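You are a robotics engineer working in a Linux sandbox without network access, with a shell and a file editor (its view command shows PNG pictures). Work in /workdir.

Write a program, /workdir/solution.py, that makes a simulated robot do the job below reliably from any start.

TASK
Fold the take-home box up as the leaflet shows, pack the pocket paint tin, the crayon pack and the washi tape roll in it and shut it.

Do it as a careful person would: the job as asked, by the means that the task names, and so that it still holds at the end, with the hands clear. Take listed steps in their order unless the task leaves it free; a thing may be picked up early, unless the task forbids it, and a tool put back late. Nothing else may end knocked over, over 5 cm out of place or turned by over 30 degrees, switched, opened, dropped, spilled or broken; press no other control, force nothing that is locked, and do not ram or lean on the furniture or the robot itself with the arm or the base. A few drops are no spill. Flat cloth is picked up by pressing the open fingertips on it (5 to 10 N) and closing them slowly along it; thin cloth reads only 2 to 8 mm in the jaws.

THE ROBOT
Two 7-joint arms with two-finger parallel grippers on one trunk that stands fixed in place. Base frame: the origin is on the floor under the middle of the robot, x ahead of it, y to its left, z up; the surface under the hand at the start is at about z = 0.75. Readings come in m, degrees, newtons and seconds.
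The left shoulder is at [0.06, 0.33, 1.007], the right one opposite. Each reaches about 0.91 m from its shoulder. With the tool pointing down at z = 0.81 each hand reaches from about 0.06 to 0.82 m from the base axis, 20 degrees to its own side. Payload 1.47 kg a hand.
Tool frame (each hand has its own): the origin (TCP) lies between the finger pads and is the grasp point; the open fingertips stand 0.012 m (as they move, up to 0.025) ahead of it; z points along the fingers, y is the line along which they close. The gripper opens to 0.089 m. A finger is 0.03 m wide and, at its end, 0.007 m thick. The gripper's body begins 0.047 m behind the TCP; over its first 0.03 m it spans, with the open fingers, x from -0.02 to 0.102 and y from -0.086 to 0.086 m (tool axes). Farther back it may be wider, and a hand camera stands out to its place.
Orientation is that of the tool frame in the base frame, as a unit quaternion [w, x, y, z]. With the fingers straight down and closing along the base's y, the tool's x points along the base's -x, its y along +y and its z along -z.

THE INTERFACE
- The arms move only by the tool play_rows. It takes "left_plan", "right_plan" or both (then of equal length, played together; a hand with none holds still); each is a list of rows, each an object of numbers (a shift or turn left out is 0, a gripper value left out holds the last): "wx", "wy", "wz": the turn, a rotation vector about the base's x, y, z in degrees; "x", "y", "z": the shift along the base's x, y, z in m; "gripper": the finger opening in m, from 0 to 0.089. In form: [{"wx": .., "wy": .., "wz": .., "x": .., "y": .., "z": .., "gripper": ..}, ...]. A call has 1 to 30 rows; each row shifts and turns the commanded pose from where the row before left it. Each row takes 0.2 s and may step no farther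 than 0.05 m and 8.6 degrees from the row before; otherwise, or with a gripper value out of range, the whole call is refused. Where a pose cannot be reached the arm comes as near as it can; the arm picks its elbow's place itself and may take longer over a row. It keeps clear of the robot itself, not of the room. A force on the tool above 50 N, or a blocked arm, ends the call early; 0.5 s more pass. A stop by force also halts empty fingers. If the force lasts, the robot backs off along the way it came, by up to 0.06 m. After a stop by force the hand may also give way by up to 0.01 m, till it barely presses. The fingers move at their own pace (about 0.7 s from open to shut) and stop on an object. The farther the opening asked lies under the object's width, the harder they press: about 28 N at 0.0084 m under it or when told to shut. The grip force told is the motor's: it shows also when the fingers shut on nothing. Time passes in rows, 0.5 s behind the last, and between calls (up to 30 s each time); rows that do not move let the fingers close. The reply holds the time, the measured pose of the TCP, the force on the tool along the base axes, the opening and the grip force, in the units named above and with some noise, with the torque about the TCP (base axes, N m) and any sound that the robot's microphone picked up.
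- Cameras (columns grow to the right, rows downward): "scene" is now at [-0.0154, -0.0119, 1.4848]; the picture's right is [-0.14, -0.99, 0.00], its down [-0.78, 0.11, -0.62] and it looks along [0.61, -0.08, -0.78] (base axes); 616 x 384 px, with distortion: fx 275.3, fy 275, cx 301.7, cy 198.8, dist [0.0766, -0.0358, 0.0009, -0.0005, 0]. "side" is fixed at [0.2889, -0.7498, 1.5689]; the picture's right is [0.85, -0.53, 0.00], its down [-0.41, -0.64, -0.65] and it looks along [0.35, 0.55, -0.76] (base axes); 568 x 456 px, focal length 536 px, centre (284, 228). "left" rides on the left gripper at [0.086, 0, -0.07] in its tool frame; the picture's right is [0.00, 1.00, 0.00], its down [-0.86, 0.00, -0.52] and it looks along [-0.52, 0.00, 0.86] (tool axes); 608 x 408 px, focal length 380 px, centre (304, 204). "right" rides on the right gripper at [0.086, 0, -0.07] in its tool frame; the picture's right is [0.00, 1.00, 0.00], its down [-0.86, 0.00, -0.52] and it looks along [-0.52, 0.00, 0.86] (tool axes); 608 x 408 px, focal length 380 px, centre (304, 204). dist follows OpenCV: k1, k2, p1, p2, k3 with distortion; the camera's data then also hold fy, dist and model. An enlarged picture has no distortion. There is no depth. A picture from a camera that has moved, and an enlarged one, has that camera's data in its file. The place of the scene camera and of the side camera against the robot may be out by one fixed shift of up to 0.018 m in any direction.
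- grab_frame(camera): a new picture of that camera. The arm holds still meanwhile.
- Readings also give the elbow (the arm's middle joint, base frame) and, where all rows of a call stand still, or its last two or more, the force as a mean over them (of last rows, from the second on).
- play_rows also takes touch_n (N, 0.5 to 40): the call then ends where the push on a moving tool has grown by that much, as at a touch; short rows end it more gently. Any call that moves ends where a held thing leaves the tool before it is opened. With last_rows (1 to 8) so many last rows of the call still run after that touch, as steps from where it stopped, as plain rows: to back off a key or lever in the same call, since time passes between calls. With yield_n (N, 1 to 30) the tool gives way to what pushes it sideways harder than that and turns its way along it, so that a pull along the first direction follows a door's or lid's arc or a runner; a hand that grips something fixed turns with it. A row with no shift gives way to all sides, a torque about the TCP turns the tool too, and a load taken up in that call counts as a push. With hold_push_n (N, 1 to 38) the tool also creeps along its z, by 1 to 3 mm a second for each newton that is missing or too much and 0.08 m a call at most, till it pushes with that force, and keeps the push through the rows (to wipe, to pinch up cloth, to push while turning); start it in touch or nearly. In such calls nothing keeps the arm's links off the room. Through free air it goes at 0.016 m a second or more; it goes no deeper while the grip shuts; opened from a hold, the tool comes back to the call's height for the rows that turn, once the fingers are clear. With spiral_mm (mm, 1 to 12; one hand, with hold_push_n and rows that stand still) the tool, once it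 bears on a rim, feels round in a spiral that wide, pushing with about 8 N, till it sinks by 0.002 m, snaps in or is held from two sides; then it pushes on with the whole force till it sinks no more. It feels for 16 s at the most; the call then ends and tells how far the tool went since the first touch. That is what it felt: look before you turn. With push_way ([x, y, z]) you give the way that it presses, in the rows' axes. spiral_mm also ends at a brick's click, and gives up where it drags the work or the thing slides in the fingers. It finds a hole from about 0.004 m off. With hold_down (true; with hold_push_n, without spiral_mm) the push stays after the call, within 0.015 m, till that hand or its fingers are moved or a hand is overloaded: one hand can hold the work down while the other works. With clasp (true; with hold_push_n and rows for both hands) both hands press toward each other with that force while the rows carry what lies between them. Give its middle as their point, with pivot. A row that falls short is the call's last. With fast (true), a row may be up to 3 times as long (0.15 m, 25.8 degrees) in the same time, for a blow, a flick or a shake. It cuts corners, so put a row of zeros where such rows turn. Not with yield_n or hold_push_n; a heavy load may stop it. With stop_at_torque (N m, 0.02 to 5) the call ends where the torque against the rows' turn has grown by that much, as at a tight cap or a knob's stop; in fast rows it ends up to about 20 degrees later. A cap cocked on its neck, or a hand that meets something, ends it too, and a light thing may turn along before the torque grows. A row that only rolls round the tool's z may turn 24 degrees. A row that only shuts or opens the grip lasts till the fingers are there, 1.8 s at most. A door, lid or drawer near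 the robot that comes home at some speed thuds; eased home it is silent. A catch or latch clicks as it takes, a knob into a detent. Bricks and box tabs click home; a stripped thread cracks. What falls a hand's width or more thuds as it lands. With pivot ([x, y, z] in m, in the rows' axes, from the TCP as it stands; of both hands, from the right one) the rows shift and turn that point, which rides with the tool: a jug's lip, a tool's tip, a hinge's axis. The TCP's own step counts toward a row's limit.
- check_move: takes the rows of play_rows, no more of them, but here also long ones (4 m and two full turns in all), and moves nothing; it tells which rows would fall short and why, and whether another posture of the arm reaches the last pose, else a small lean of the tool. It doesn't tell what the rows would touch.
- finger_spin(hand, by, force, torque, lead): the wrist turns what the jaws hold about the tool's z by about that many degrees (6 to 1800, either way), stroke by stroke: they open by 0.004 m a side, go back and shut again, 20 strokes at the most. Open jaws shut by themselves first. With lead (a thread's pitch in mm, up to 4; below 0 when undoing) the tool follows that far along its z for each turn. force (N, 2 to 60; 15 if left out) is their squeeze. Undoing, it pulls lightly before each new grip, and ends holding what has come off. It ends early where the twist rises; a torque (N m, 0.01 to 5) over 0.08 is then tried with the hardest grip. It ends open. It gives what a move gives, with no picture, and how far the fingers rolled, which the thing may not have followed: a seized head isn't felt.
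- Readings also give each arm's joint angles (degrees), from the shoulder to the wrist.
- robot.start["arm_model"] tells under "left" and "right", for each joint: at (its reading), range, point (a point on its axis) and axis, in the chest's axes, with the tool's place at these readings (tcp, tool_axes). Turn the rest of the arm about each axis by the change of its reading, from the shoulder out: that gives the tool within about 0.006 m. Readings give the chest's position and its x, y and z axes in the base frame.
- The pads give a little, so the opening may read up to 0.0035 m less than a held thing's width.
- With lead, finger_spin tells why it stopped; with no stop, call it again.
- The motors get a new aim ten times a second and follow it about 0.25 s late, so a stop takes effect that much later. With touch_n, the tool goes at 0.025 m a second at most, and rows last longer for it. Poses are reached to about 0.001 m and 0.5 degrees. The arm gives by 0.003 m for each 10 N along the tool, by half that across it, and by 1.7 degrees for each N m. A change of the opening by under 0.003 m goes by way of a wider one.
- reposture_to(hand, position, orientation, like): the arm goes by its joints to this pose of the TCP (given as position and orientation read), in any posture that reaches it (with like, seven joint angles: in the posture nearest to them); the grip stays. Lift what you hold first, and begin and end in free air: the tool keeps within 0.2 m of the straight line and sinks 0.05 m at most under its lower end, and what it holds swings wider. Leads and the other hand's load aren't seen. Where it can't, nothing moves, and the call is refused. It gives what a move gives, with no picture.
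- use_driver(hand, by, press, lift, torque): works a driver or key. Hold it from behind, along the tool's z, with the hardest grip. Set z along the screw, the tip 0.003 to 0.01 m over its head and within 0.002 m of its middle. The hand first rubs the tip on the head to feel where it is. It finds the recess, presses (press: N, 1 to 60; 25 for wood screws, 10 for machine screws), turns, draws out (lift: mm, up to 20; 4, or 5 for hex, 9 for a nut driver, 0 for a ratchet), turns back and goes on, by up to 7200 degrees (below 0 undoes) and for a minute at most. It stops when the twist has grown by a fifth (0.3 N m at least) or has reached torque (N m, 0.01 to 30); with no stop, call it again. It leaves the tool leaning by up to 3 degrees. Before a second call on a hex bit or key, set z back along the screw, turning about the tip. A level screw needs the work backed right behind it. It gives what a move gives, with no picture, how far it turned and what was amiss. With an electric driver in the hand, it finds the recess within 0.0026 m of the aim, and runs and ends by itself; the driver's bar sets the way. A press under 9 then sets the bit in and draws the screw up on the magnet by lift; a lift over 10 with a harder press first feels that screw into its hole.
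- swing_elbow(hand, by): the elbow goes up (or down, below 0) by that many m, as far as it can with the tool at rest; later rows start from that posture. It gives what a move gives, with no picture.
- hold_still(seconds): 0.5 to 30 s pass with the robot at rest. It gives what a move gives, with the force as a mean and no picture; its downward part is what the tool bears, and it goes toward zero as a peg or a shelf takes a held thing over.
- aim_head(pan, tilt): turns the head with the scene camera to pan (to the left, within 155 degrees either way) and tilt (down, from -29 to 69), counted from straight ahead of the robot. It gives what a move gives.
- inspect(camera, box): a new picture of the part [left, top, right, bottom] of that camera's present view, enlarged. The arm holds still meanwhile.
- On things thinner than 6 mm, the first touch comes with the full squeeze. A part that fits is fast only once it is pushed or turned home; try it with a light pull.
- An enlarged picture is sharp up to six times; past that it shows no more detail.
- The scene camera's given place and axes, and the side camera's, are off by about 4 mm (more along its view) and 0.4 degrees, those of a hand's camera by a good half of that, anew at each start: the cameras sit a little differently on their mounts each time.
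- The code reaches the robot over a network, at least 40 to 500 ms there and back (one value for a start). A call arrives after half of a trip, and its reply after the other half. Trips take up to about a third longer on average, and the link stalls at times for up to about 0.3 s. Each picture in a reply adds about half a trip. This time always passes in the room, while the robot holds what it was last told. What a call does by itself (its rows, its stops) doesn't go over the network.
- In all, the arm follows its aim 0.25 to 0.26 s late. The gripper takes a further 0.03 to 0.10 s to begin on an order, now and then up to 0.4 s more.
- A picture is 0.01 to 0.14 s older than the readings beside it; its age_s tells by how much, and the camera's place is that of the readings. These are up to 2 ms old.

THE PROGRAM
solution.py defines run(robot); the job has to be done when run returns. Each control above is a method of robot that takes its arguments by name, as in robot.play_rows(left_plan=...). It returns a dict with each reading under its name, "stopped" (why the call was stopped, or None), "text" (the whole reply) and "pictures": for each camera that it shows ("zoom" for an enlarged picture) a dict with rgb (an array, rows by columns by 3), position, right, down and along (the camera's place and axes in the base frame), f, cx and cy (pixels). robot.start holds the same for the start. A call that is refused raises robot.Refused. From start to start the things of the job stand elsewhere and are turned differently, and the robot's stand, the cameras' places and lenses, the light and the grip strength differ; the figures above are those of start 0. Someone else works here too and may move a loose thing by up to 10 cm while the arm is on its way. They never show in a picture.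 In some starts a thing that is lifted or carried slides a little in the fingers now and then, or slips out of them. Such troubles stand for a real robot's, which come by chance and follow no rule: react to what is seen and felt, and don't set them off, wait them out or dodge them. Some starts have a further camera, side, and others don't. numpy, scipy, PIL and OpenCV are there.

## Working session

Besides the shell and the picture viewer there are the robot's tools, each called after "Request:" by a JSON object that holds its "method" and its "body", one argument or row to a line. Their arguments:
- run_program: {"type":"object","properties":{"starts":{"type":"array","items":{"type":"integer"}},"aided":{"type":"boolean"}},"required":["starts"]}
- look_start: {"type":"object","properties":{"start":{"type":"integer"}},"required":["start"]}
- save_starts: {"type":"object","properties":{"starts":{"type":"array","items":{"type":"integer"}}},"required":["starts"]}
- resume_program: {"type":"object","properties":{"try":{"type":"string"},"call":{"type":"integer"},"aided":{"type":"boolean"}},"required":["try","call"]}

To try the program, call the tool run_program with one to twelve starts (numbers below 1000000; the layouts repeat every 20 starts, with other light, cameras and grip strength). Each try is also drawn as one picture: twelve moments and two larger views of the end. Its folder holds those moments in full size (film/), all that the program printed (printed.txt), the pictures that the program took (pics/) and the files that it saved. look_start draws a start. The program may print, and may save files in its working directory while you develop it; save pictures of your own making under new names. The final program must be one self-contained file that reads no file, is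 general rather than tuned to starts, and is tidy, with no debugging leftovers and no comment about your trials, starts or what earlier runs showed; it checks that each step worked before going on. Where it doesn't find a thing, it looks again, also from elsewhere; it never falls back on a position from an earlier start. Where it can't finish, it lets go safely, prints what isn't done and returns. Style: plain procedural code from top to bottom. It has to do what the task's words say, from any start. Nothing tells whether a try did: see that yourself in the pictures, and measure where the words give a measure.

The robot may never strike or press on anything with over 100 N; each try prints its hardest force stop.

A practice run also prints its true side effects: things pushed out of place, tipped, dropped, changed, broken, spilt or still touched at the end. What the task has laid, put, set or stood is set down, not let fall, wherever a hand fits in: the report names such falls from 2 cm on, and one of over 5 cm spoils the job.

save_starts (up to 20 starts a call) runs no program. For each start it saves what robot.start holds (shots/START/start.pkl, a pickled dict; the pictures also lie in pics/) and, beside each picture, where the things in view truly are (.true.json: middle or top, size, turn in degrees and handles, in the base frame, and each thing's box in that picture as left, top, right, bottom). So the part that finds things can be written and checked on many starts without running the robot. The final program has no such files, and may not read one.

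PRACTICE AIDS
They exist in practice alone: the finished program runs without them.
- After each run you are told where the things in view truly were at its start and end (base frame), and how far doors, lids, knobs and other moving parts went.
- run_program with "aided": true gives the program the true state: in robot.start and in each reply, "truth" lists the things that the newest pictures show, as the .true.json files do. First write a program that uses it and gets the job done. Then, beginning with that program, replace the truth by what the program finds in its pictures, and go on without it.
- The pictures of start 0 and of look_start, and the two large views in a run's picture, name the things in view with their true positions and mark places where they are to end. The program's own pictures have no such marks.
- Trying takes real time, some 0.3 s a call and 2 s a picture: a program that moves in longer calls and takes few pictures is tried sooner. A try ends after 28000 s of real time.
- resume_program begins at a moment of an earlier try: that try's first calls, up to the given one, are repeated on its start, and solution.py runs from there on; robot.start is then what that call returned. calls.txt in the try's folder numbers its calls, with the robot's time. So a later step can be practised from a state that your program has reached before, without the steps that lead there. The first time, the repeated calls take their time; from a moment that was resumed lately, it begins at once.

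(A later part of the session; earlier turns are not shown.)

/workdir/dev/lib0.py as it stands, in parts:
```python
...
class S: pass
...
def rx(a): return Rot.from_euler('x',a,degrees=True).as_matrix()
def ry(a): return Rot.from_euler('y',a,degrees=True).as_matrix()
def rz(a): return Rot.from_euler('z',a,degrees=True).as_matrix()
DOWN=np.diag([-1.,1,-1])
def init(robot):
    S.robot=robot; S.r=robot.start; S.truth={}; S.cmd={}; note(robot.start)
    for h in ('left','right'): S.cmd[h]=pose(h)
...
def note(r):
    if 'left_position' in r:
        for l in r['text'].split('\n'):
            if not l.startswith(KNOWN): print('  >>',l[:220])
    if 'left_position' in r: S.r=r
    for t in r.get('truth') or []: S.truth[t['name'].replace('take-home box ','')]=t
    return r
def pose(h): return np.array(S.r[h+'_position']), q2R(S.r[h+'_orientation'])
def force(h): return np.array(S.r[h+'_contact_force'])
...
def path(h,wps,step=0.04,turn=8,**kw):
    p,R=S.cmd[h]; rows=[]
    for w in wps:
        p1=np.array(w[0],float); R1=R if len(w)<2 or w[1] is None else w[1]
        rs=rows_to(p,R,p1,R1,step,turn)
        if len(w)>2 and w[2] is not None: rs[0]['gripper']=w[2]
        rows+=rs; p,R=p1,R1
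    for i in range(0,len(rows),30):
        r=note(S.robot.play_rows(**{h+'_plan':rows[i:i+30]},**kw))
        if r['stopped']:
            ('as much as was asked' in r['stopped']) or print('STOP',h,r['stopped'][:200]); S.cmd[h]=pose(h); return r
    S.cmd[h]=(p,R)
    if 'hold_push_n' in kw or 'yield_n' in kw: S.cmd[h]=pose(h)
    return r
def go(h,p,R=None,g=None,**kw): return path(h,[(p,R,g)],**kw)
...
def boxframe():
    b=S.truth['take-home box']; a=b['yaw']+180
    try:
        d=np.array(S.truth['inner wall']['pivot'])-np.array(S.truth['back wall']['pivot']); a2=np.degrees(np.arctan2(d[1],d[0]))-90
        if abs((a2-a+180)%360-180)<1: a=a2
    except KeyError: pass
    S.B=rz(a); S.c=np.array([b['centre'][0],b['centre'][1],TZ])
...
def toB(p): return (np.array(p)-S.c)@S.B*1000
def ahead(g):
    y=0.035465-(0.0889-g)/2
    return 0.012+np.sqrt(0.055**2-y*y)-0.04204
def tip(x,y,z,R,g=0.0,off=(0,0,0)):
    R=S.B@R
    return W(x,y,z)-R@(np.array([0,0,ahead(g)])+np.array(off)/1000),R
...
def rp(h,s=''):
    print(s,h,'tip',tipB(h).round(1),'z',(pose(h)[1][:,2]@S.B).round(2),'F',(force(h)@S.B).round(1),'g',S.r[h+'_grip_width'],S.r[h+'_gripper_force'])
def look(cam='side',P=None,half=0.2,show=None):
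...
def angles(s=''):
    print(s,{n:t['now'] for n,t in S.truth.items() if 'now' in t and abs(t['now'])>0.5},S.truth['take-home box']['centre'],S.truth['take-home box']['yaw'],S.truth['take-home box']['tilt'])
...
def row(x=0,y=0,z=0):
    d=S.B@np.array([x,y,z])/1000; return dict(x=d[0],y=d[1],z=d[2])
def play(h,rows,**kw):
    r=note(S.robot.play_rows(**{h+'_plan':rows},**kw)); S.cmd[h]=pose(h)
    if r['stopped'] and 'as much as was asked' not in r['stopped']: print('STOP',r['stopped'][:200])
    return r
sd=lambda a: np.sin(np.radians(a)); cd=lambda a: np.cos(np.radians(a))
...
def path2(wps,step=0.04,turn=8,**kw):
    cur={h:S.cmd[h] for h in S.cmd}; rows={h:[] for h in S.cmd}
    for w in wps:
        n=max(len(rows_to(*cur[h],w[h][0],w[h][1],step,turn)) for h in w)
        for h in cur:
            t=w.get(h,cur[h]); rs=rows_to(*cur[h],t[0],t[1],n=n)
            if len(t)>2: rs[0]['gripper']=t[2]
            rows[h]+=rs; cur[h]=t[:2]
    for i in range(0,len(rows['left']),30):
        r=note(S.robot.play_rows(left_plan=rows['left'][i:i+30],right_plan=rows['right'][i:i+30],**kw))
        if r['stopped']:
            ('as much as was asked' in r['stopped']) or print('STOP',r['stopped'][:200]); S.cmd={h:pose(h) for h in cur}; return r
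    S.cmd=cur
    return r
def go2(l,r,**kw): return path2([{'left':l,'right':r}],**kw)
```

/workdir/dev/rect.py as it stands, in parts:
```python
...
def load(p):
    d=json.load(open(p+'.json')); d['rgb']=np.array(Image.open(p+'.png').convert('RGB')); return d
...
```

Request:
{"method": "run_program", "body": {
  "starts": [13],
  "aided": true
}}

```text
start 13: the program ran to its end; ended at 72 s after 64 calls; force stops 2, the hardest at 50 N; side effects: none; picture: runs/017_start13/film.png
truly, at the start (base frame, m): take-home box middle [0.565, -0.163, 0.751], turned -170.0 degrees; pocket paint tin middle [0.445, 0.148, 0.759], turned -5.0 degrees; take-home box inside top [0.565, -0.164, 0.753], turned -170.0 degrees; crayon pack middle [0.614, 0.158, 0.759], turned 79.0 degrees; washi tape roll middle [0.561, 0.303, 0.759], turned -30.0 degrees; take-home box right side middle [0.458, -0.182, 0.751], turned to -0.0 degrees (shut 90.0, open 0.0); take-home box inner wall middle [0.534, 0.007, 0.751], turned to -0.0 degrees (shut 90.0, open 0.0); take-home box right back ear middle [0.479, -0.293, 0.751], turned to 0.0 degrees (shut 90.0, open 0.0); take-home box wall top middle [0.539, -0.022, 0.751], turned to -0.0 degrees (shut 90.0, open 0.0); take-home box right front ear middle [0.438, -0.071, 0.751], turned to -0.0 degrees (shut 90.0, open 0.0); take-home box front wall middle [0.545, -0.051, 0.751], turned to -0.0 degrees (shut 90.0, open 0.0); take-home box back wall middle [0.585, -0.274, 0.751], turned to -0.0 degrees (shut 90.0, open 0.0); take-home box right lid wing middle [0.509, -0.401, 0.751], turned to 0.0 degrees (shut 90.0, open 0.0); take-home box left front ear middle [0.651, -0.033, 0.751], turned to -0.0 degrees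 (shut 90.0, open 0.0); take-home box lid middle [0.605, -0.38, 0.751], turned to 0.0 degrees (shut 90.0, open 0.0); take-home box left side middle [0.671, -0.143, 0.751], turned to -0.0 degrees (shut 90.0, open 0.0)
truly, at the end (base frame, m): take-home box middle [0.601, -0.152, 0.751], turned -176.0 degrees; pocket paint tin middle [0.445, 0.148, 0.759], turned -5.0 degrees; take-home box inside top [0.601, -0.153, 0.753], turned -176.0 degrees; crayon pack middle [0.614, 0.158, 0.759], turned 79.0 degrees; washi tape roll middle [0.561, 0.303, 0.759], turned -30.0 degrees; take-home box back wall middle [0.609, -0.265, 0.752], turned to 0.0 degrees (shut 90.0, open 0.0); take-home box right back ear middle [0.501, -0.271, 0.752], turned to 0.8 degrees (shut 90.0, open 0.0); take-home box right side middle [0.493, -0.158, 0.752], turned to 0.5 degrees (shut 90.0, open 0.0); take-home box left back ear middle [0.716, -0.257, 0.752], turned to 0.4 degrees (shut 90.0, open 0.0); take-home box left side middle [0.709, -0.145, 0.752], turned to 0.3 degrees (shut 90.0, open 0.0); take-home box lid middle [0.616, -0.372, 0.752], turned to -0.0 degrees (shut 90.0, open 0.0); take-home box front wall middle [0.594, -0.038, 0.752], turned to 0.1 degrees (shut 90.0, open 0.0); take-home box right lid wing middle [0.518, -0.382, 0.752], turned to 0.2 degrees (shut 90.0, open 0.0); take-home box left lid wing middle [0.713, -0.369, 0.752], turned to 0.3 degrees (shut 90.0, open 0.0); take-home box right front ear middle [0.486, -0.046, 0.752], turned to 0.3 degrees (shut 90.0, open 0.0); take-home box wall top middle [0.592, -0.009, 0.752], turned to -0.0 degrees (shut 90.0, open 0.0)
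truly, parts that move: take-home box right side turns from 90 (shut) to 0 (open) degrees: -0 at the start, -0 to 0.5 on the way, 0.5 at the end; take-home box inner wall turns from 90 (shut) to 0 (open) degrees: -0 at the start, -0 to -0 on the way, -0 at the end; take-home box right back ear turns from 90 (shut) to 0 (open) degrees: 0 at the start, 0 to 0.8 on the way, 0.8 at the end; take-home box wall top turns from 90 (shut) to 0 (open) degrees: -0 at the start, -0 to -0 on the way, -0 at the end; take-home box right front ear turns from 90 (shut) to 0 (open) degrees: -0 at the start, -0 to 0.5 on the way, 0.3 at the end; take-home box front wall turns from 90 (shut) to 0 (open) degrees: -0 at the start, -0 to 0.2 on the way, 0.1 at the end; take-home box back wall turns from 90 (shut) to 0 (open) degrees: -0 at the start, -0 to 0.2 on the way, 0 at the end; take-home box right lid wing turns from 90 (shut) to 0 (open) degrees: 0 at the start, 0 to 0.2 on the way, 0.2 at the end
closed 8 hand [  1.7 -57.9   0. ] card [  3.  -40.2   0. ] F [-2.3  3.6  9.3] -169.0
STOP stopped in row 8 (right hand): the force on the tool passed its limit at 50 N (the readings are from after the stop); the commanded pose is now the measured one
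closed 20 hand [ 4.4 28.4  0.4] card [ 4.4 22.6  0. ] F [-0.8  0.2  0.8] -170.0
open 8 hand [  2.  -56.3   0.1] card [  2.5 -31.9   0. ] F [-0.5  5.3  7.8] -171.0
STOP right stopped in row 1 (right hand): the held thing left the tool; the commanded pose is now the measured one
open 20 hand [ 4.1 52.8 -0.1] card [ 5.4 40.7  0. ] F [-0.8 -7.5 19. ] -172.0
STOP right stopped in row 1 (right hand): the held thing left the tool; the commanded pose is now the measured one
lean y 8 hand [  1.  -57.7   0.1] card [  2.9 -36.8   0. ] F [-2.2  3.5  8. ] -173.0
STOP stopped in row 12 (right hand): the force on the tool passed its limit at 50 N (the readings are from after the stop); the commanded pose is now the measured one
lean y 20 hand [ 3.6 52.2  0.6] card [ 6.2 42.6  0. ] F [ 0.7 -0.7  1.1] -174.0
lean x 12 hand [  1.4 -54.8   0.1] card [  3.4 -44.6   0. ] F [ 0.2  4.7 11.8] -175.0
lean x 12 hand [ 2.6 56.5  0. ] card [ 5.4 49.7  0. ] F [-0.7 -4.2 10.2] -176.0
```

```bash
cd /workdir; python - <<'E'
s=open('dev/lib0.py').read()
s=s.replace("""    S.cmd[h]=(p,R)
    if 'hold_push_n'""","""    S.cmd[h]=(p,R)
    if not kw: logc(h)
    if 'hold_push_n'""")
s=s.replace("""    S.cmd=cur
    return r""","""    S.cmd=cur
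    if not kw: logc('left'); logc('right')
    return r""")
s+='''
def logc(h):
    with open('comp.jsonl','a') as f:
        f.write(json.dumps(dict(h=h,q=list(S.r[h+'_joint angles']),cp=S.cmd[h][0].tolist(),cR=S.cmd[h][1].tolist(),p=pose(h)[0].tolist(),R=pose(h)[1].tolist(),F=force(h).tolist(),T=list(S.r[h+'_wrist_torque'])))+'\\n')
'''
open('dev/lib0.py','w').write(s)
E
python -c "
import pickle
d=pickle.load(open('/workdir/shots/18/start.pkl','rb')); print(list(d.keys()))"
cat > dev/e8.py <<'E'
def run(robot):
    init(robot); boxframe()
    Y=-40; H={-1:'left',1:'right'}
    def P(s,x,z,t=2): return tip(s*x,Y,z,ry(-t*s)@DOWN,0,(15*s,0,0))
    def face(s):
        p,R=pose(H[s]); q=toB(p+R@[0.015*s,0,ahead(0)]); return np.array([s*q[0],q[2]])
    def st(txt):
        print(txt,*[f"{H[s][0]} {face(s).round(1)} F{(force(H[s])@S.B).round(1)}" for s in (-1,1)],end=' '); look(); angles()
    go('right',*P(1,145,120),g=0.0)
    go('left',*P(-1,145,120),g=0.0)
    for s,stop in ((1,134.8),(-1,83)):
        def both(pts,**kw): path2([{H[s]:P(s,x,z),H[-s]:P(-s,xs,-0.3,2 if stop>100 else -4)} for x,z,xs in pts],**kw)
        path2([{H[s]:P(s,143,90),H[-s]:P(-s,stop+12,90)}]); both([(143,-0.3,stop+8)],step=0.02)
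        both([(130,-0.3,stop-5)],step=0.004); st('pre')
        both([(130,8,stop-5),(129,26,stop-5)],step=0.006); st('plate')
        def at(a,Fr):
            Fx=-Fr*cd(a)-3.7*sd(a); Fz=-Fr*sd(a)+3.7*cd(a)
            return (81.4+53.4*cd(a)+0.8*Fx,1.5+53.4*sd(a)+0.4*Fz,stop+0.8*min(0,Fx)*(a<80))
        both([at(27,19)],step=0.003); st('buckle')
        both([at(a,15) for a in (35,45,55)],step=0.01); st('55')
        both([at(a,14) for a in (65,75,85)],step=0.01); st('85')
        path2([{H[-s]:P(-s,stop+40,20)}])
        path2([{H[s]:P(s,*at(a,f)[:2])} for a,f in ((95,13),(105,12),(115,10))],step=0.01); st('115')
        path2([{H[s]:P(s,*at(a,f)[:2])} for a,f in ((125,8),(138,4))],step=0.01); st('138')
        path2([{H[s]:P(s,70,62)},{H[s]:P(s,95,90)}],step=0.01); st('rest')
        boxframe()
E
cat dev/lib0.py dev/e8.py > solution.py
```

```text
['stopped', 'text', 't', 'left_position', 'left_orientation', 'left_contact_force', 'left_wrist_torque', 'left_grip_width', 'left_gripper_force', 'left_joint angles', 'left_elbow', 'right_position', 'right_orientation', 'right_contact_force', 'right_wrist_torque', 'right_grip_width', 'right_gripper_force', 'right_joint angles', 'right_elbow', 'chest position', 'chest axes', 'head pan, tilt', 'pictures', 'arm_model']
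```

Request:
{"method": "run_program", "body": {
  "starts": [7],
  "aided": true
}}

```text
start 7: the program ran to its end; ended at 39 s after 40 calls; force stops 0; side effects: none; picture: runs/018_start7/film.png
truly, at the start (base frame, m): take-home box middle [0.469, -0.135, 0.751], turned 164.0 degrees; pocket paint tin middle [0.474, 0.206, 0.759], turned 72.0 degrees; take-home box inside top [0.469, -0.136, 0.753], turned 164.0 degrees; crayon pack middle [0.673, 0.22, 0.759], turned 165.0 degrees; washi tape roll middle [0.373, 0.112, 0.759], turned 45.0 degrees; take-home box front wall middle [0.501, -0.026, 0.751], turned to -0.0 degrees (shut 90.0, open 0.0); take-home box right side middle [0.365, -0.105, 0.751], turned to -0.0 degrees (shut 90.0, open 0.0); take-home box wall top middle [0.509, 0.003, 0.751], turned to -0.0 degrees (shut 90.0, open 0.0); take-home box right front ear middle [0.397, 0.003, 0.751], turned to -0.0 degrees (shut 90.0, open 0.0); take-home box left side middle [0.573, -0.165, 0.751], turned to -0.0 degrees (shut 90.0, open 0.0); take-home box inner wall middle [0.517, 0.031, 0.751], turned to -0.0 degrees (shut 90.0, open 0.0); take-home box back wall middle [0.438, -0.244, 0.751], turned to -0.0 degrees (shut 90.0, open 0.0); take-home box left front ear middle [0.604, -0.057, 0.751], turned to -0.0 degrees (shut 90.0, open 0.0); take-home box right back ear middle [0.334, -0.213, 0.751], turned to 0.0 degrees (shut 90.0, open 0.0); take-home box left back ear middle [0.542, -0.273, 0.751], turned to 0.0 degrees (shut 90.0, open 0.0); take-home box lid middle [0.408, -0.347, 0.751], turned to 0.0 degrees (shut 90.0, open 0.0)
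truly, at the end (base frame, m): take-home box middle [0.553, -0.164, 0.752], turned 165.0 degrees; pocket paint tin middle [0.474, 0.206, 0.759], turned 72.0 degrees; take-home box inside top [0.552, -0.166, 0.753], turned 165.0 degrees; crayon pack middle [0.673, 0.22, 0.759], turned 165.0 degrees; washi tape roll middle [0.373, 0.112, 0.759], turned 45.0 degrees; take-home box left side middle [0.653, -0.191, 0.766], turned to 33.3 degrees (shut 90.0, open 0.0); take-home box left back ear middle [0.623, -0.3, 0.767], turned to 1.2 degrees (shut 90.0, open 0.0); take-home box back wall middle [0.523, -0.274, 0.752], turned to -0.3 degrees (shut 90.0, open 0.0); take-home box right side middle [0.448, -0.136, 0.752], turned to 0.8 degrees (shut 90.0, open 0.0); take-home box left front ear middle [0.682, -0.083, 0.766], turned to 0.9 degrees (shut 90.0, open 0.0); take-home box front wall middle [0.582, -0.055, 0.752], turned to 0.2 degrees (shut 90.0, open 0.0); take-home box right back ear middle [0.419, -0.245, 0.752], turned to -0.2 degrees (shut 90.0, open 0.0); take-home box wall top middle [0.59, -0.026, 0.752], turned to -0.0 degrees (shut 90.0, open 0.0); take-home box lid middle [0.495, -0.378, 0.751], turned to 0.2 degrees (shut 90.0, open 0.0); take-home box left lid wing middle [0.588, -0.407, 0.752], turned to 1.4 degrees (shut 90.0, open 0.0); take-home box right front ear middle [0.478, -0.027, 0.752], turned to 0.1 degrees (shut 90.0, open 0.0)
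truly, parts that move: take-home box front wall turns from 90 (shut) to 0 (open) degrees: -0 at the start, -0 to 1.3 on the way, 0.2 at the end; take-home box right side turns from 90 (shut) to 0 (open) degrees: -0 at the start, -0 to 13.5 on the way, 0.8 at the end; take-home box wall top turns from 90 (shut) to 0 (open) degrees: -0 at the start, -0 to -0 on the way, -0 at the end; take-home box right front ear turns from 90 (shut) to 0 (open) degrees: -0 at the start, -0 to 0.1 on the way, 0.1 at the end; take-home box left side turns from 90 (shut) to 0 (open) degrees: -0 at the start, -0 to 60.8 on the way, 33.3 at the end; take-home box inner wall turns from 90 (shut) to 0 (open) degrees: -0 at the start, -0 to -0 on the way, -0 at the end; take-home box back wall turns from 90 (shut) to 0 (open) degrees: -0 at the start, -0.8 to 6.5 on the way, -0.3 at the end; take-home box left front ear turns from 90 (shut) to 0 (open) degrees: -0 at the start, -0 to 4.4 on the way, 0.9 at the end
.8, 'right lid wing': 0.6} [0.47, -0.136, 0.751] 164.0 0
85 l [134.4   0.1] F[0.3 0.2 0.5] r [83.1 49.4] F[ 0.1 -0.2  0.7]  {'left side': 38.0, 'right lid wing': 0.6} [0.47, -0.135, 0.751] 164.0 0
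115 l [176.5  19.6] F[0.5 0.1 1.4] r [60.8 46. ] F[-0.4  0.4  0. ]  {'left side': 38.0, 'right lid wing': 0.6} [0.47, -0.135, 0.751] 164.0 0
138 l [176.5  19.6] F[ 0.  -0.7  0.3] r [43.  34.9] F[ 0.7  0.5 -1. ]  {'left side': 38.0, 'right lid wing': 0.6} [0.47, -0.135, 0.751] 164.0 0
rest l [176.5  19.6] F[0.1 0.4 0.5] r [96.  89.8] F[ 1.1  0.4 -0.4]  {'left side': 38.0, 'right lid wing': 0.6} [0.47, -0.135, 0.751] 164.0 0
pre l [133.7  -0.1] F[-9.4  1.1  5.5] r [83.1  4.5] F[ 3.6 -0.3  7.8]  {'front wall': 0.7, 'left side': 11.8, 'back wall': 3.4, 'left back ear': 1.3, 'lid': 1.2, 'left lid wing': 1.1, 'right lid wing': 0.6} [0.467, -0.137, 0.768] 165.0 12
plate l [128.7  26.2] F[-0.5 -0.2  0.9] r [82.6  4.4] F[2.3 0.3 8.2]  {'front wall': 0.7, 'left side': 17.7, 'back wall': 5.2, 'left back ear': 1.3, 'lid': 1.9, 'left lid wing': 1.6, 'right lid wing': 0.6} [0.47, -0.137, 0.777] 165.0 18
buckle l [122.6  22.3] F[-15.3   1.5   4.4] r [75.9  5.4] F[ 7.2 -0.   9.1]  {'front wall': 0.7, 'left side': 19.4, 'back wall': 5.0, 'left back ear': 1.3, 'lid': 1.9, 'left lid wing': 1.7, 'right lid wing': 0.6} [0.475, -0.139, 0.775] 165.0 17
55 l [109.8  40.8] F[-16.3   1.8   5.8] r [82.   5.8] F[ 7.  -0.3  9.8]  {'front wall': 0.9, 'right side': 3.4, 'left side': 25.4, 'back wall': 6.5, 'left back ear': 1.3, 'lid': 1.9, 'left lid wing': 1.8} [0.482, -0.143, 0.781] 165.0 21
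85 l [92.2 49.1] F[-17.4   0.    6.2] r [92.3  7. ] F[ 9.4 -0.5 12.7]  {'front wall': 1.1, 'right side': 13.5, 'left side': 27.5, 'back wall': 6.4, 'left back ear': 1.3, 'lid': 1.9, 'left lid wing': 2.1} [0.495, -0.147, 0.781] 165.0 21
115 l [58.8 44.3] F[-0.  -0.7  0.2] r [122.9  18.5] F[ 0.3 -0.   0.2]  {'front wall': 1.1, 'right side': 2.0, 'left side': 27.5, 'left back ear': 1.3, 'lid': 1.9, 'left lid wing': 2.0} [0.534, -0.158, 0.785] 163.0 21
138 l [43.1 33.9] F[-2.8 -1.1  0.2] r [123.7  18.7] F[ 0.3 -0.   1.7]  {'front wall': 1.3, 'right side': 1.9, 'left side': 32.7, 'back wall': 2.9, 'left front ear': 4.4, 'left back ear': 1.2, 'lid': 0.6, 'left lid wing': 2.0} [0.55, -0.162, 0.78] 164.0 19
rest l [94.  89.4] F[ 0.2 -0.1  0.1] r [123.3  18.1] F[-0.1 -0.1  0. ]  {'right side': 0.8, 'left side': 33.3, 'left front ear': 0.9, 'left back ear': 1.2, 'left lid wing': 1.4} [0.553, -0.164, 0.752] 165.0 0
```

```bash
cd /workdir; head -6 runs/018_start7/printed.txt | cut -c1-250; ls runs/018_start7
```

```text
pre l [134.4   0.2] F[-9.3  1.7  4.9] r [134.2   0.2] F[7.8 0.6 0.4]  {} [0.469, -0.135, 0.752] 164.0 0
plate l [134.4   0.1] F[-10.2   2.1   5.4] r [132.8  28.2] F[ 8.8 -0.2  0.2]  {'back wall': -0.8} [0.468, -0.135, 0.765] 164.0 6
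buckle l [134.3   0.1] F[-26.5   6.8  13.9] r [130.6  32.1] F[24.   0.2  2.3]  {'right side': 5.0, 'left side': 14.5, 'back wall': 1.6, 'right lid wing': 0.6} [0.469, -0.135, 0.759] 164.0 5
55 l [133.2  -0.2] F[-14.7   2.4   8.7] r [109.2  47.1] F[ 8.3 -0.4  6.9]  {'left side': 60.8, 'right lid wing': 0.6} [0.47, -0.136, 0.751] 164.0 0
85 l [134.4   0.1] F[0.3 0.2 0.5] r [83.1 49.4] F[ 0.1 -0.2  0.7]  {'left side': 38.0, 'right lid wing': 0.6} [0.47, -0.135, 0.751] 164.0 0
115 l [176.5  19.6] F[0.5 0.1 1.4] r [60.8 46. ] F[-0.4  0.4  0. ]  {'left side': 38.0, 'right lid wing': 0.6} [0.47, -0.135, 0.751] 164.0 0
calls.txt
comp.jsonl
film
film.png
pics
printed.txt
solution.py
```

```bash
cd /workdir; cat > dev/fitc.py <<'E'
import json,pickle,glob,sys,numpy as np
from scipy.spatial.transform import Rotation as Rot
from scipy.optimize import nnls
np.set_printoptions(precision=2,suppress=True,linewidth=200)
AM=pickle.load(open('shots/7/start.pkl','rb'))['arm_model']
def fk(h,q):
    m=AM[h]; P=np.array(m['point']); A=np.array(m['axis']); t=np.array(m['tcp'])
    for j in range(7):
        R=Rot.from_rotvec(A[j]*np.radians(q[j]-m['at'][j])).as_matrix()
        t=P[j]+R@(t-P[j]); P[j+1:]=P[j]+(P[j+1:]-P[j])@R.T; A[j+1:]=A[j+1:]@R.T
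    return t,np.vstack([np.cross(A,t-P).T,A.T])
X=[];y=[];D=[]
for f in glob.glob('runs/*/comp.jsonl'):
    for l in open(f):
        d=json.loads(l)
        if np.linalg.norm(d['F'])<4: continue
        t,J=fk(d['h'],d['q']); tau=J.T@np.r_[d['F'],d['T']]
        e=np.r_[np.array(d['p'])-d['cp'],Rot.from_matrix(np.array(d['R'])@np.array(d['cR']).T).as_rotvec()]
        w=np.array([1,1,1,.2,.2,.2])*1000
        X.append(J*tau*w[:,None]); y.append(e*w); D.append(d)
c,res=nnls(np.vstack(X),np.concatenate(y)); print('K',1/np.maximum(c,1e-9),res/np.sqrt(6*len(y)))
for A,b,d in list(zip(X,y,D))[:int(sys.argv[1])]: print(d['h'][0],np.array(d['F']),b,A@c)
t,J=fk('left',D[0]['q']); Jt=J[:3]+np.cross(J[3:].T,[0,0,-0.024]).T; print(Jt*c@Jt.T*1000)
E
python dev/fitc.py 20
```

```text
K [4.19e+02 7.27e+02 1.00e+09 1.50e+03 2.29e+02 2.35e+02 7.84e+01] 0.9303764395855587
l [-8.5  4.2  4.9] [-4.51  0.2   0.57  1.61  1.27 -0.13] [-4.8  -0.03 -0.29  1.1   1.32 -1.  ]
r [ 7.7 -1.6  0.4] [ 3.71 -1.41  0.67 -0.53 -2.23 -0.5 ] [ 4.17 -1.51  3.06  0.41 -2.67 -0.61]
l [-9.2  4.9  5.4] [-4.51  0.1   0.57  1.66  1.67 -0.52] [-5.13  0.11 -0.36  1.25  1.46 -0.99]
r [ 8.4 -2.6  0.2] [ 3.37 -1.19  2.37 -0.87 -1.78 -0.11] [ 4.32 -2.37  2.97  0.32 -2.73 -0.74]
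l [-23.6  13.9  13.9] [-13.51   2.56   0.77   4.13   4.96  -1.39] [-13.23   1.11  -1.3    3.65   4.03  -2.4 ]
r [23.1 -6.5  2.3] [14.49 -5.55  9.06 -1.01 -8.63 -1.72] [12.06 -5.69  9.11  1.12 -7.77 -1.9 ]
l [-13.4   6.4   8.7] [-7.75 -0.5   0.37  1.82  2.87 -1.37] [-7.51 -0.49  0.08  1.46  1.97 -1.59]
r [ 7.9 -2.7  6.9] [ 5.81 -2.02  6.09 -0.24 -3.08 -0.49] [ 6.01 -1.66  5.91  0.81 -4.11 -0.74]
r [-1.4 -0.9  6.6] [ 0.7  -0.37  5.18  0.24 -1.47 -0.79] [ 1.54  0.08  2.55  0.29 -1.06 -0.1 ]
l [-8.7  3.6  5.5] [-4.21 -1.16  0.17  0.2  -0.14 -1.17] [-4.62 -0.79  0.34  0.65  1.04 -0.86]
r [ 3.4 -1.3  7.8] [ 4.6  -0.93  5.08  0.29 -3.9  -1.21] [ 4.65 -0.25  4.74  0.67 -3.1  -0.33]
r [ 2.3 -0.3  8.2] [ 4.2  -0.73  4.98  0.35 -3.51 -1.21] [ 4.1   0.49  4.6   0.69 -2.84 -0.14]
l [-14.3   5.6   4.4] [-8.81 -0.01 -1.34  0.98 -0.25 -1.58] [-8.21 -0.51 -1.19  1.76  2.08 -1.42]
r [ 6.9 -2.   9.1] [ 7.41 -0.83  5.98  0.69 -3.96 -1.23] [ 6.54 -0.77  6.07  0.92 -4.23 -0.69]
l [-15.2   6.2   5.8] [-7.95 -2.   -0.41  0.53 -0.59 -1.57] [-8.58 -1.14 -0.55  1.49  2.13 -1.43]
r [ 6.7 -2.2  9.8] [ 7.75 -1.51  6.38  1.03 -4.41 -1.24] [ 6.71 -0.88  6.42  0.93 -4.36 -0.74]
l [-16.7   4.8   6.2] [-11.05  -1.87  -0.18   0.47  -0.99  -1.97] [-10.    -2.6   -0.03   1.11   2.22  -1.81]
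r [ 8.9 -3.  12.7] [ 8.79 -1.86  7.58  0.35 -3.51 -1.21] [ 8.72 -1.37  8.5   1.13 -5.69 -0.84]
[[ 0.71  0.08  0.14]
 [ 0.08  0.59 -0.34]
 [ 0.14 -0.34  0.46]]
```

```bash
cd /workdir; cat > dev/s1.py <<'E'
def hold(h,x,y,N=14,lean=25):
    R=rx(-lean if h=='left' else lean)@DOWN
    path(h,[tip(x,y,75,R),tip(x,y,10,R)]); go(h,*tip(x,y,-3,R),touch_n=3)
    play(h,[row()]*3,hold_push_n=N,push_way=[0,0,-1],hold_down=True); rp(h,'hold')
def unhold(h,up=90):
    p,R=pose(h); S.cmd[h]=(p,R); go(h,p+[0,0,up/1000])
def P(s,x,y,z,t=2): return tip(s*x,y,z,ry(-t*s)@DOWN,0,(15*s,0,0))
H={-1:'left',1:'right'}
def face(s):
    p,R=pose(H[s]); q=toB(p+R@[0.015*s,0,ahead(0)]); return np.array([s*q[0],q[2]])
def st(txt):
    print(txt,*[f"{H[s][0]} {face(s).round(1)} F{(force(H[s])@S.B).round(1)}" for s in (-1,1)],end=' '); look(); angles()
def sides():
    Y=-40
    go('right',*P(1,145,Y,120),g=0.0)
    go('left',*P(-1,145,Y,120),g=0.0)
    for s,stop in ((1,134.8),(-1,83)):
        def both(pts,**kw): path2([{H[s]:P(s,x,Y,z),H[-s]:P(-s,xs,Y,zs,2 if stop>100 else -4)} for x,z,xs,zs in pts],**kw)
        both([(143,90,stop+12,90),(143,8,stop+8,8)]); both([(143,-0.3,stop+8,-0.3)],step=0.02)
        both([(130,-0.3,stop-5,-0.3)],step=0.004); st('pre')
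        both([(130,8,stop-5,0),(129,28,stop-5,0)],step=0.006)
        both([(105,28,stop-14,2)],step=0.004); st('buckle')
        both([(140,28,stop+8,0),(143,5,stop+12,60)],step=0.02)
        hold(H[-s],-s*35,-s*(-25))
        Yp=-s*20
        path(H[s],[P(s,143,Yp,5)])
        path(H[s],[P(s,x,Yp,z) for x,z in ((120,6),(105,15),(85,36),(55,40),(30,40))],step=0.008); st('over')
        path(H[s],[P(s,28,Yp,36)],step=0.008); st('down')
        path(H[s],[P(s,60,Yp,58),P(s,100,Yp,90)],step=0.015); st('rest')
        unhold(H[-s]); look(); boxframe()
        if s==1: go('left',*P(-1,145,Y,100))
def run(robot):
    init(robot); boxframe()
    sides()
E
cat dev/lib0.py dev/s1.py > solution.py
```

```text
(no output)
```

Request:
{"method": "run_program", "body": {
  "starts": [17],
  "aided": true
}}

```text
start 17: the program ran to its end; ended at 66 s after 43 calls; force stops 0; side effects: none; picture: runs/019_start17/film.png
truly, at the start (base frame, m): take-home box middle [0.426, -0.091, 0.751], turned -176.0 degrees; pocket paint tin middle [0.6, 0.184, 0.759], turned 176.0 degrees; take-home box inside top [0.426, -0.093, 0.753], turned -176.0 degrees; crayon pack middle [0.458, 0.234, 0.759], turned 96.0 degrees; washi tape roll middle [0.328, 0.152, 0.759], turned -96.0 degrees; take-home box left side middle [0.534, -0.083, 0.751], turned to -0.0 degrees (shut 90.0, open 0.0); take-home box back wall middle [0.434, -0.204, 0.751], turned to -0.0 degrees (shut 90.0, open 0.0); take-home box front wall middle [0.418, 0.022, 0.751], turned to -0.0 degrees (shut 90.0, open 0.0); take-home box right side middle [0.318, -0.098, 0.751], turned to -0.0 degrees (shut 90.0, open 0.0); take-home box left back ear middle [0.542, -0.196, 0.751], turned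 to 0.0 degrees (shut 90.0, open 0.0); take-home box left front ear middle [0.526, 0.029, 0.751], turned to -0.0 degrees (shut 90.0, open 0.0); take-home box wall top middle [0.416, 0.052, 0.751], turned to -0.0 degrees (shut 90.0, open 0.0); take-home box right back ear middle [0.326, -0.211, 0.751], turned to 0.0 degrees (shut 90.0, open 0.0); take-home box inner wall middle [0.414, 0.081, 0.751], turned to -0.0 degrees (shut 90.0, open 0.0); take-home box right front ear middle [0.311, 0.014, 0.751], turned to -0.0 degrees (shut 90.0, open 0.0); box leaflet middle [0.721, -0.187, 0.883], turned -88.0 degrees
truly, at the end (base frame, m): take-home box middle [0.371, -0.102, 0.751], turned -177.0 degrees; pocket paint tin middle [0.6, 0.184, 0.759], turned 176.0 degrees; take-home box inside top [0.371, -0.104, 0.753], turned -177.0 degrees; crayon pack middle [0.458, 0.234, 0.759], turned 96.0 degrees; washi tape roll middle [0.328, 0.152, 0.759], turned -96.0 degrees; take-home box left side middle [0.477, -0.096, 0.76], turned to 19.4 degrees (shut 90.0, open 0.0); take-home box right side middle [0.263, -0.108, 0.751], turned to -0.0 degrees (shut 90.0, open 0.0); take-home box left back ear middle [0.484, -0.208, 0.76], turned to 0.1 degrees (shut 90.0, open 0.0); take-home box right front ear middle [0.256, 0.004, 0.752], turned to 0.2 degrees (shut 90.0, open 0.0); take-home box front wall middle [0.364, 0.011, 0.752], turned to 0.0 degrees (shut 90.0, open 0.0); take-home box back wall middle [0.377, -0.215, 0.752], turned to 0.0 degrees (shut 90.0, open 0.0); take-home box wall top middle [0.362, 0.041, 0.752], turned to 0.0 degrees (shut 90.0, open 0.0); take-home box left front ear middle [0.47, 0.017, 0.76], turned to -0.0 degrees (shut 90.0, open 0.0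); take-home box right back ear middle [0.27, -0.221, 0.752], turned to 1.2 degrees (shut 90.0, open 0.0); take-home box inner wall middle [0.361, 0.07, 0.752], turned to -0.0 degrees (shut 90.0, open 0.0); take-home box left lid wing middle [0.482, -0.32, 0.752], turned to 0.6 degrees (shut 90.0, open 0.0)
truly, parts that move: take-home box left side turns from 90 (shut) to 0 (open) degrees: -0 at the start, -0 to 134.5 on the way, 19.4 at the end; take-home box back wall turns from 90 (shut) to 0 (open) degrees: -0 at the start, -0.4 to 0.1 on the way, 0 at the end; take-home box front wall turns from 90 (shut) to 0 (open) degrees: -0 at the start, -0 to 0.2 on the way, 0 at the end; take-home box right side turns from 90 (shut) to 0 (open) degrees: -0 at the start, -0 to 0.1 on the way, -0 at the end; take-home box left back ear turns from 90 (shut) to 0 (open) degrees: 0 at the start, -0.7 to 0.1 on the way, 0.1 at the end; take-home box left front ear turns from 90 (shut) to 0 (open) degrees: -0 at the start, -0.7 to -0 on the way, -0 at the end; take-home box wall top turns from 90 (shut) to 0 (open) degrees: -0 at the start, -0 to -0 on the way, 0 at the end; take-home box right back ear turns from 90 (shut) to 0 (open) degrees: 0 at the start, 0 to 1.3 on the way, 1.2 at the end
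pre l [134.1   0.2] F[-6.   0.6  2.7] r [134.7   0.8] F[ 6.6 -0.5  0.4]  {} [0.426, -0.091, 0.752] -176.0 0
buckle l [136.9  -0. ] F[-19.4   0.8   5.6] r [117.6  37.2] F[14.1 -0.3  8.5]  {'left side': 43.2, 'right lid wing': 0.6} [0.424, -0.093, 0.751] -176.0 0
hold left tip [-35.1  25.2   3.8] z [ 0.   -0.42 -0.91] F [-2.1  5.3 13.3] g 0.0 17.5
over l [22.   3.9] F[-4.5  3.1 12.4] r [31.5 41.7] F[ 1.8 -0.3  1.9]  {'left side': 131.1, 'right lid wing': 0.6} [0.421, -0.094, 0.751] -178.0 0
down l [21.9  3.9] F[-5.7  2.7 14. ] r [29.  39.9] F[0.8 0.9 4.6]  {'left side': 134.5, 'right lid wing': 0.6} [0.421, -0.094, 0.751] -178.0 0
rest l [21.8  3.9] F[-5.6  2.6 14.3] r [101.6  90.7] F[ 0.3 -0.  -0.1]  {'left side': 73.4, 'left back ear': -0.7, 'left front ear': -0.7, 'right lid wing': 0.6} [0.421, -0.094, 0.751] -178.0 0
pre l [133.4   2.5] F[-8.7  1.1 17.8] r [83.   1.9] F[ 2.6 -0.2  4.3]  {'left side': 39.7, 'right back ear': 1.3, 'left lid wing': 0.6, 'right lid wing': 0.6} [0.383, -0.1, 0.751] -177.0 0
buckle l [104.9  20.6] F[-0.1  0.   0.7] r [70.2  2.1] F[-0.3  0.8 -0.1]  {'left side': 41.1, 'right back ear': 1.3, 'left lid wing': 0.6, 'right lid wing': 0.6} [0.371, -0.101, 0.751] -177.0 0
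hold right tip [ 37.  -23.1   4.4] z [ 0.01  0.42 -0.91] F [-2.7 -2.6 13.8] g 0.0 17.5
over l [27.7 37.4] F[-0.8 -0.2 -0.2] r [22.   4.3] F[-2.4 -1.4 14.2]  {'right back ear': 1.2, 'left lid wing': 0.6, 'right lid wing': 0.6} [0.371, -0.102, 0.751] -177.0 0
down l [25.7 33.1] F[ 0.4 -0.9 -0.4] r [22.1  4.4] F[-2.7 -1.2 13.7]  {'right back ear': 1.2, 'left lid wing': 0.6, 'right lid wing': 0.6} [0.371, -0.102, 0.751] -177.0 0
rest l [97.3 87.1] F[ 0.6 -0.3 -0.6] r [22.1  4.4] F[-1.7 -2.  13.8]  {'right back ear': 1.2, 'left lid wing': 0.6, 'right lid wing': 0.6} [0.371, -0.102, 0.751] -177.0 0
```

```bash
cd /workdir; cat runs/019_start17/calls.txt | head -26 | tr '\n' ';'; grep -l "119" runs/*/printed.txt | head; grep -h "11[89]\.[0-9]" runs/01[0-3]*/printed.txt | cut -c1-200 | head -5
```

```text
1 2.5 s play_rows;2 5.5 s play_rows;3 7.8 s play_rows;4 8.8 s play_rows;5 10.4 s play_rows;6 10.7 s inspect;7 12.9 s play_rows;8 14.9 s play_rows;9 15.2 s inspect;10 17.4 s play_rows;11 19.4 s play_rows;12 20.8 s play_rows;13 22.2 s play_rows;14 23.4 s play_rows;15 27.8 s play_rows;16 28.1 s inspect;17 29.3 s play_rows;18 29.6 s inspect;19 31.9 s play_rows;20 32.2 s inspect;21 34.0 s play_rows;22 34.2 s inspect;23 36.1 s play_rows;24 38.5 s play_rows;25 40.2 s play_rows;26 41.9 s play_rows;runs/004_start5/printed.txt
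runs/013_start18/printed.txt
 {'right side': 11.6, 'left side': 119.1} [0.469, 0.003, 0.751] -178.0 0
```

```bash
cd /workdir; grep -A6 -B6 "119\.1" runs/013_start18/printed.txt | cut -c1-200; sed -i 's/^def run(robot):/def run0(robot):/' dev/s1.py; cat > dev/t.py <<'E'
def run(robot):
    init(robot); S.c=np.array([0.421,-0.094,0.75]); S.B=rz(2.0)
    def out():
        path('right',[P(1,60,-20,58),P(1,100,-20,70)],step=0.015); look(); print('   rest',S.truth['left side']['now'],S.truth['take-home box']['centre'])
    path('right',[P(1,100,-20,70)]); robot.hold_still(seconds=10); look(); angles('10s')
    for z,wait in ((30,0),(22,0),(22,15),(14,0)):
        path('right',[P(1,105,-20,40),P(1,55,-20,40),P(1,28,-20,40),P(1,24,-20,z)],step=0.01)
        if wait: robot.hold_still(seconds=wait)
        look(); print(z,wait,face(1).round(1),(force('right')@S.B).round(1),S.truth['left side']['now'],end='')
        path('right',[P(1,30,-20,42)],step=0.01)
        out()
E
cat dev/lib0.py dev/s1.py dev/t.py > solution.py
```

```text
 {'right side': 25.4, 'left side': 44.9} [0.442, -0.003, 0.751] -180.0 0
(100, 26) left tip [-131.   -32.4   27.2] z [-0.06  0.   -1.  ] F [-25.6   0.3   9.4] g 0.0 22.8
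 right tip [131.9 -29.2  49.2] z [ 0.08  0.01 -1.  ] F [15.1 -1.3 23. ] g 0.0 22.2
 {'right side': 29.6, 'left side': 64.1} [0.448, -0.002, 0.751] -179.0 0
(90, 30) left tip [-105.7  -30.7   30.6] z [-0.03 -0.   -1.  ] F [ 0.2 -0.1 -0.1] g 0.0 22.5
 right tip [104.1 -24.4  48.4] z [ 0.03  0.01 -1.  ] F [-10.8  -2.9  27.4] g 0.0 22.1
 {'right side': 11.6, 'left side': 119.1} [0.469, 0.003, 0.751] -178.0 0
(140, 30) left tip [-154.5  -30.    29.7] z [-0.03 -0.   -1.  ] F [ 0.   0.  -0.6] g 0.0 23.0
 right tip [155.1 -30.8  30.7] z [ 0.03 -0.   -1.  ] F [ 0.3 -0.7 -0.2] g 0.0 22.6
released {'right side': 11.6, 'left front ear': -1.2, 'left side': 74.1, 'left back ear': -1.3} [0.484, 0.015, 0.752] 173.0 0
released {'right side': 11.6, 'left front ear': -1.2, 'left side': 74.0, 'left back ear': -1.3} [0.484, 0.015, 0.751] 173.0 0
```

Request:
{"method": "resume_program", "body": {
  "try": "019_start17",
  "call": 19,
  "aided": true
}}

```text
start 17: the program ran to its end; ended at 97 s after 33 calls; force stops 0; side effects: kit box is still touched; picture: runs/020_start17/film.png
truly, at the start (base frame, m): take-home box middle [0.426, -0.091, 0.751], turned -176.0 degrees; pocket paint tin middle [0.6, 0.184, 0.759], turned 176.0 degrees; take-home box inside top [0.426, -0.093, 0.753], turned -176.0 degrees; crayon pack middle [0.458, 0.234, 0.759], turned 96.0 degrees; washi tape roll middle [0.328, 0.152, 0.759], turned -96.0 degrees; take-home box left side middle [0.534, -0.083, 0.751], turned to -0.0 degrees (shut 90.0, open 0.0); take-home box back wall middle [0.434, -0.204, 0.751], turned to -0.0 degrees (shut 90.0, open 0.0); take-home box front wall middle [0.418, 0.022, 0.751], turned to -0.0 degrees (shut 90.0, open 0.0); take-home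 box right side middle [0.318, -0.098, 0.751], turned to -0.0 degrees (shut 90.0, open 0.0); take-home box left back ear middle [0.542, -0.196, 0.751], turned to 0.0 degrees (shut 90.0, open 0.0); take-home box left front ear middle [0.526, 0.029, 0.751], turned to -0.0 degrees (shut 90.0, open 0.0); take-home box wall top middle [0.416, 0.052, 0.751], turned to -0.0 degrees (shut 90.0, open 0.0); take-home box right back ear middle [0.326, -0.211, 0.751], turned to 0.0 degrees (shut 90.0, open 0.0); take-home box inner wall middle [0.414, 0.081, 0.751], turned to -0.0 degrees (shut 90.0, open 0.0); take-home box right front ear middle [0.311, 0.014, 0.751], turned to -0.0 degrees (shut 90.0, open 0.0); box leaflet middle [0.721, -0.187, 0.883], turned -88.0 degrees
truly, at the end (base frame, m): take-home box middle [0.423, -0.095, 0.751], turned -177.0 degrees; pocket paint tin middle [0.6, 0.184, 0.759], turned 176.0 degrees; take-home box inside top [0.423, -0.096, 0.753], turned -177.0 degrees; crayon pack middle [0.458, 0.234, 0.759], turned 96.0 degrees; washi tape roll middle [0.328, 0.152, 0.759], turned -96.0 degrees; take-home box left side middle [0.503, -0.091, 0.778], turned to 93.6 degrees (shut 90.0, open 0.0); take-home box right side middle [0.315, -0.1, 0.752], turned to 0.1 degrees (shut 90.0, open 0.0); take-home box front wall middle [0.418, 0.018, 0.751], turned to 0.0 degrees (shut 90.0, open 0.0); take-home box left back ear middle [0.525, -0.197, 0.779], turned to -35.8 degrees (shut 90.0, open 0.0); take-home box right front ear middle [0.31, 0.013, 0.752], turned to 0.0 degrees (shut 90.0, open 0.0); take-home box wall top middle [0.417, 0.048, 0.752], turned to -0.0 degrees (shut 90.0, open 0.0); take-home box inner wall middle [0.415, 0.078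, 0.752], turned to -0.0 degrees (shut 90.0, open 0.0); take-home box left front ear middle [0.515, 0.017, 0.779], turned to -35.9 degrees (shut 90.0, open 0.0); take-home box back wall middle [0.429, -0.208, 0.752], turned to 0.1 degrees (shut 90.0, open 0.0); take-home box right back ear middle [0.321, -0.212, 0.752], turned to 0.2 degrees (shut 90.0, open 0.0); box leaflet middle [0.721, -0.187, 0.883], turned -88.0 degrees
truly, parts that move: take-home box left side turns from 90 (shut) to 0 (open) degrees: -0 at the start, -0 to 159.8 on the way, 93.6 at the end; take-home box back wall turns from 90 (shut) to 0 (open) degrees: -0 at the start, -0.4 to 0.1 on the way, 0.1 at the end; take-home box front wall turns from 90 (shut) to 0 (open) degrees: -0 at the start, -0 to -0 on the way, 0 at the end; take-home box right side turns from 90 (shut) to 0 (open) degrees: -0 at the start, -0 to 0.1 on the way, 0.1 at the end; take-home box left back ear turns from 90 (shut) to 0 (open) degrees: 0 at the start, -73.8 to 0 on the way, -35.8 at the end; take-home box left front ear turns from 90 (shut) to 0 (open) degrees: -0 at the start, -73.9 to -0 on the way, -35.9 at the end; take-home box wall top turns from 90 (shut) to 0 (open) degrees: -0 at the start, -0 to -0 on the way, -0 at the end; take-home box right back ear turns from 90 (shut) to 0 (open) degrees: 0 at the start, 0 to 0.2 on the way, 0.2 at the end
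10s {'left side': 73.4, 'left back ear': -0.7, 'left front ear': -0.7} [0.422, -0.095, 0.751] -178.0 0
30 0 [23.6 36.4] [-2.5 -3.2 13. ] 140.2   rest 79.0 [0.422, -0.095, 0.751]
22 0 [23.  33.6] [-10.   -4.3  24.2] 145.9   rest 83.0 [0.422, -0.095, 0.751]
22 15 [23.5 31.2] [-7.  -3.1 20.3] 154.0   rest 91.9 [0.423, -0.095, 0.751]
14 0 [20.6 21.4] [-7.2 -4.3 13.9] 159.8   rest 93.6 [0.423, -0.095, 0.751]
```

```bash
cd /workdir; cat > dev/s1.py <<'E'
def hold(h,x,y,N=14,lean=25):
    R=rx(-lean if h=='left' else lean)@DOWN
    path(h,[tip(x,y,75,R),tip(x,y,10,R)]); go(h,*tip(x,y,-3,R),touch_n=3)
    play(h,[row()]*3,hold_push_n=N,push_way=[0,0,-1],hold_down=True)
def unhold(h,up=90):
    p,R=pose(h); S.cmd[h]=(p,R); go(h,p+[0,0,up/1000])
def P(s,x,y,z,t=2): return tip(s*x,y,z,ry(-t*s)@DOWN,0,(15*s,0,0))
H={-1:'left',1:'right'}
NAME={-1:'right',1:'left'}
def face(s):
    p,R=pose(H[s]); q=toB(p+R@[0.015*s,0,ahead(0)]); return np.array([s*q[0],q[2]])
def st(txt):
    print(txt,*[f"{H[s][0]} {face(s).round(1)} F{(force(H[s])@S.B).round(1)}" for s in (-1,1)],end=' '); look(); angles()
def see(name):
    look()
    if name not in [t['name'].replace('take-home box ','') for t in S.last]: note(S.robot.grab_frame(camera='scene'))
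    if name not in [t['name'].replace('take-home box ','') for t in S.last]: print('unseen',name)
    return S.truth[name]['now']
def sides():
    Y=-40
    go('right',*P(1,145,Y,120),g=0.0)
    go('left',*P(-1,145,Y,120),g=0.0)
    for s,stop in ((-1,134.8),(1,83)):
        def both(pts,**kw): path2([{H[s]:P(s,x,Y,z),H[-s]:P(-s,xs,Y,zs,2 if stop>100 else -4)} for x,z,xs,zs in pts],**kw)
        both([(143,90,stop+14,90),(143,8,stop+12,8)]); both([(143,-0.3,stop+8,-0.3)],step=0.02)
        both([(130,-0.3,stop-5,-0.3)],step=0.004)
        both([(130,8,stop-5,0),(129,28,stop-5,0)],step=0.006)
        both([(105,28,stop-14,1)],step=0.004); st('buckle')
        both([(140,28,stop+8,0),(143,5,stop+12,60)],step=0.02)
        hold(H[-s],-s*35,s*25); look(); boxframe()
        Yp=-s*20
        path(H[s],[P(s,143,Yp,5)])
        path(H[s],[P(s,x,Yp,z) for x,z in ((120,6),(105,15),(85,36),(55,40),(30,40))],step=0.008)
        z=34
        for i in range(4):
            path(H[s],[P(s,24,Yp,z)],step=0.005); st('down')
            path(H[s],[P(s,30,Yp,45),P(s,60,Yp,58),P(s,100,Yp,70)],step=0.015)
            r=see(NAME[s]+' side'); print('rest',r)
            if r>84: break
            z-=(87-r)*1.2
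            path(H[s],[P(s,105,Yp,40),P(s,55,Yp,40),P(s,28,Yp,40)],step=0.01)
        go(H[s],*P(s,100,Yp,100))
        if s==-1: unhold(H[-s])
        look(); boxframe()
def ears(h,e):
    R=rz(-90*e)@DOWN
    for s in (-1,1):
        look(); boxframe()
        def A(x,y,z,g): return tip(s*(x+g*500),e*y,z,R,g)+(g,)
        g=0.05
        path(h,[A(130,120,90,g),A(130,120,22,g)])
        path(h,[A(90,122,22,g),A(60,122,22,g),A(36,110,22,g),A(34,53,22,g)],step=0.012)
        print('swept',see(f"{NAME[s]} {'front' if e>0 else 'back'} ear"),end=' ')
        g=0.032
        path(h,[A(83-g*1000,53,22,g)],step=0.005)
        print('pinched',S.r[h+'_grip_width'],see(f"{NAME[s]} {'front' if e>0 else 'back'} ear"),end=' ')
        g=0.05
        path(h,[A(34,53,22,g),A(34,100,22,g),A(34,100,90,g)],step=0.02)
        print('rest',see(f"{NAME[s]} {'front' if e>0 else 'back'} ear")); angles()
E
sed -i "s/^    for t in r.get('truth') or \[\]: /    S.last=r.get('truth') or []\n&/" dev/lib0.py
cat > dev/t.py <<'E'
def run(robot):
    init(robot); boxframe()
    sides()
    ears('right',-1)
E
cat dev/lib0.py dev/s1.py dev/t.py > solution.py
```

```text
(no output)
```

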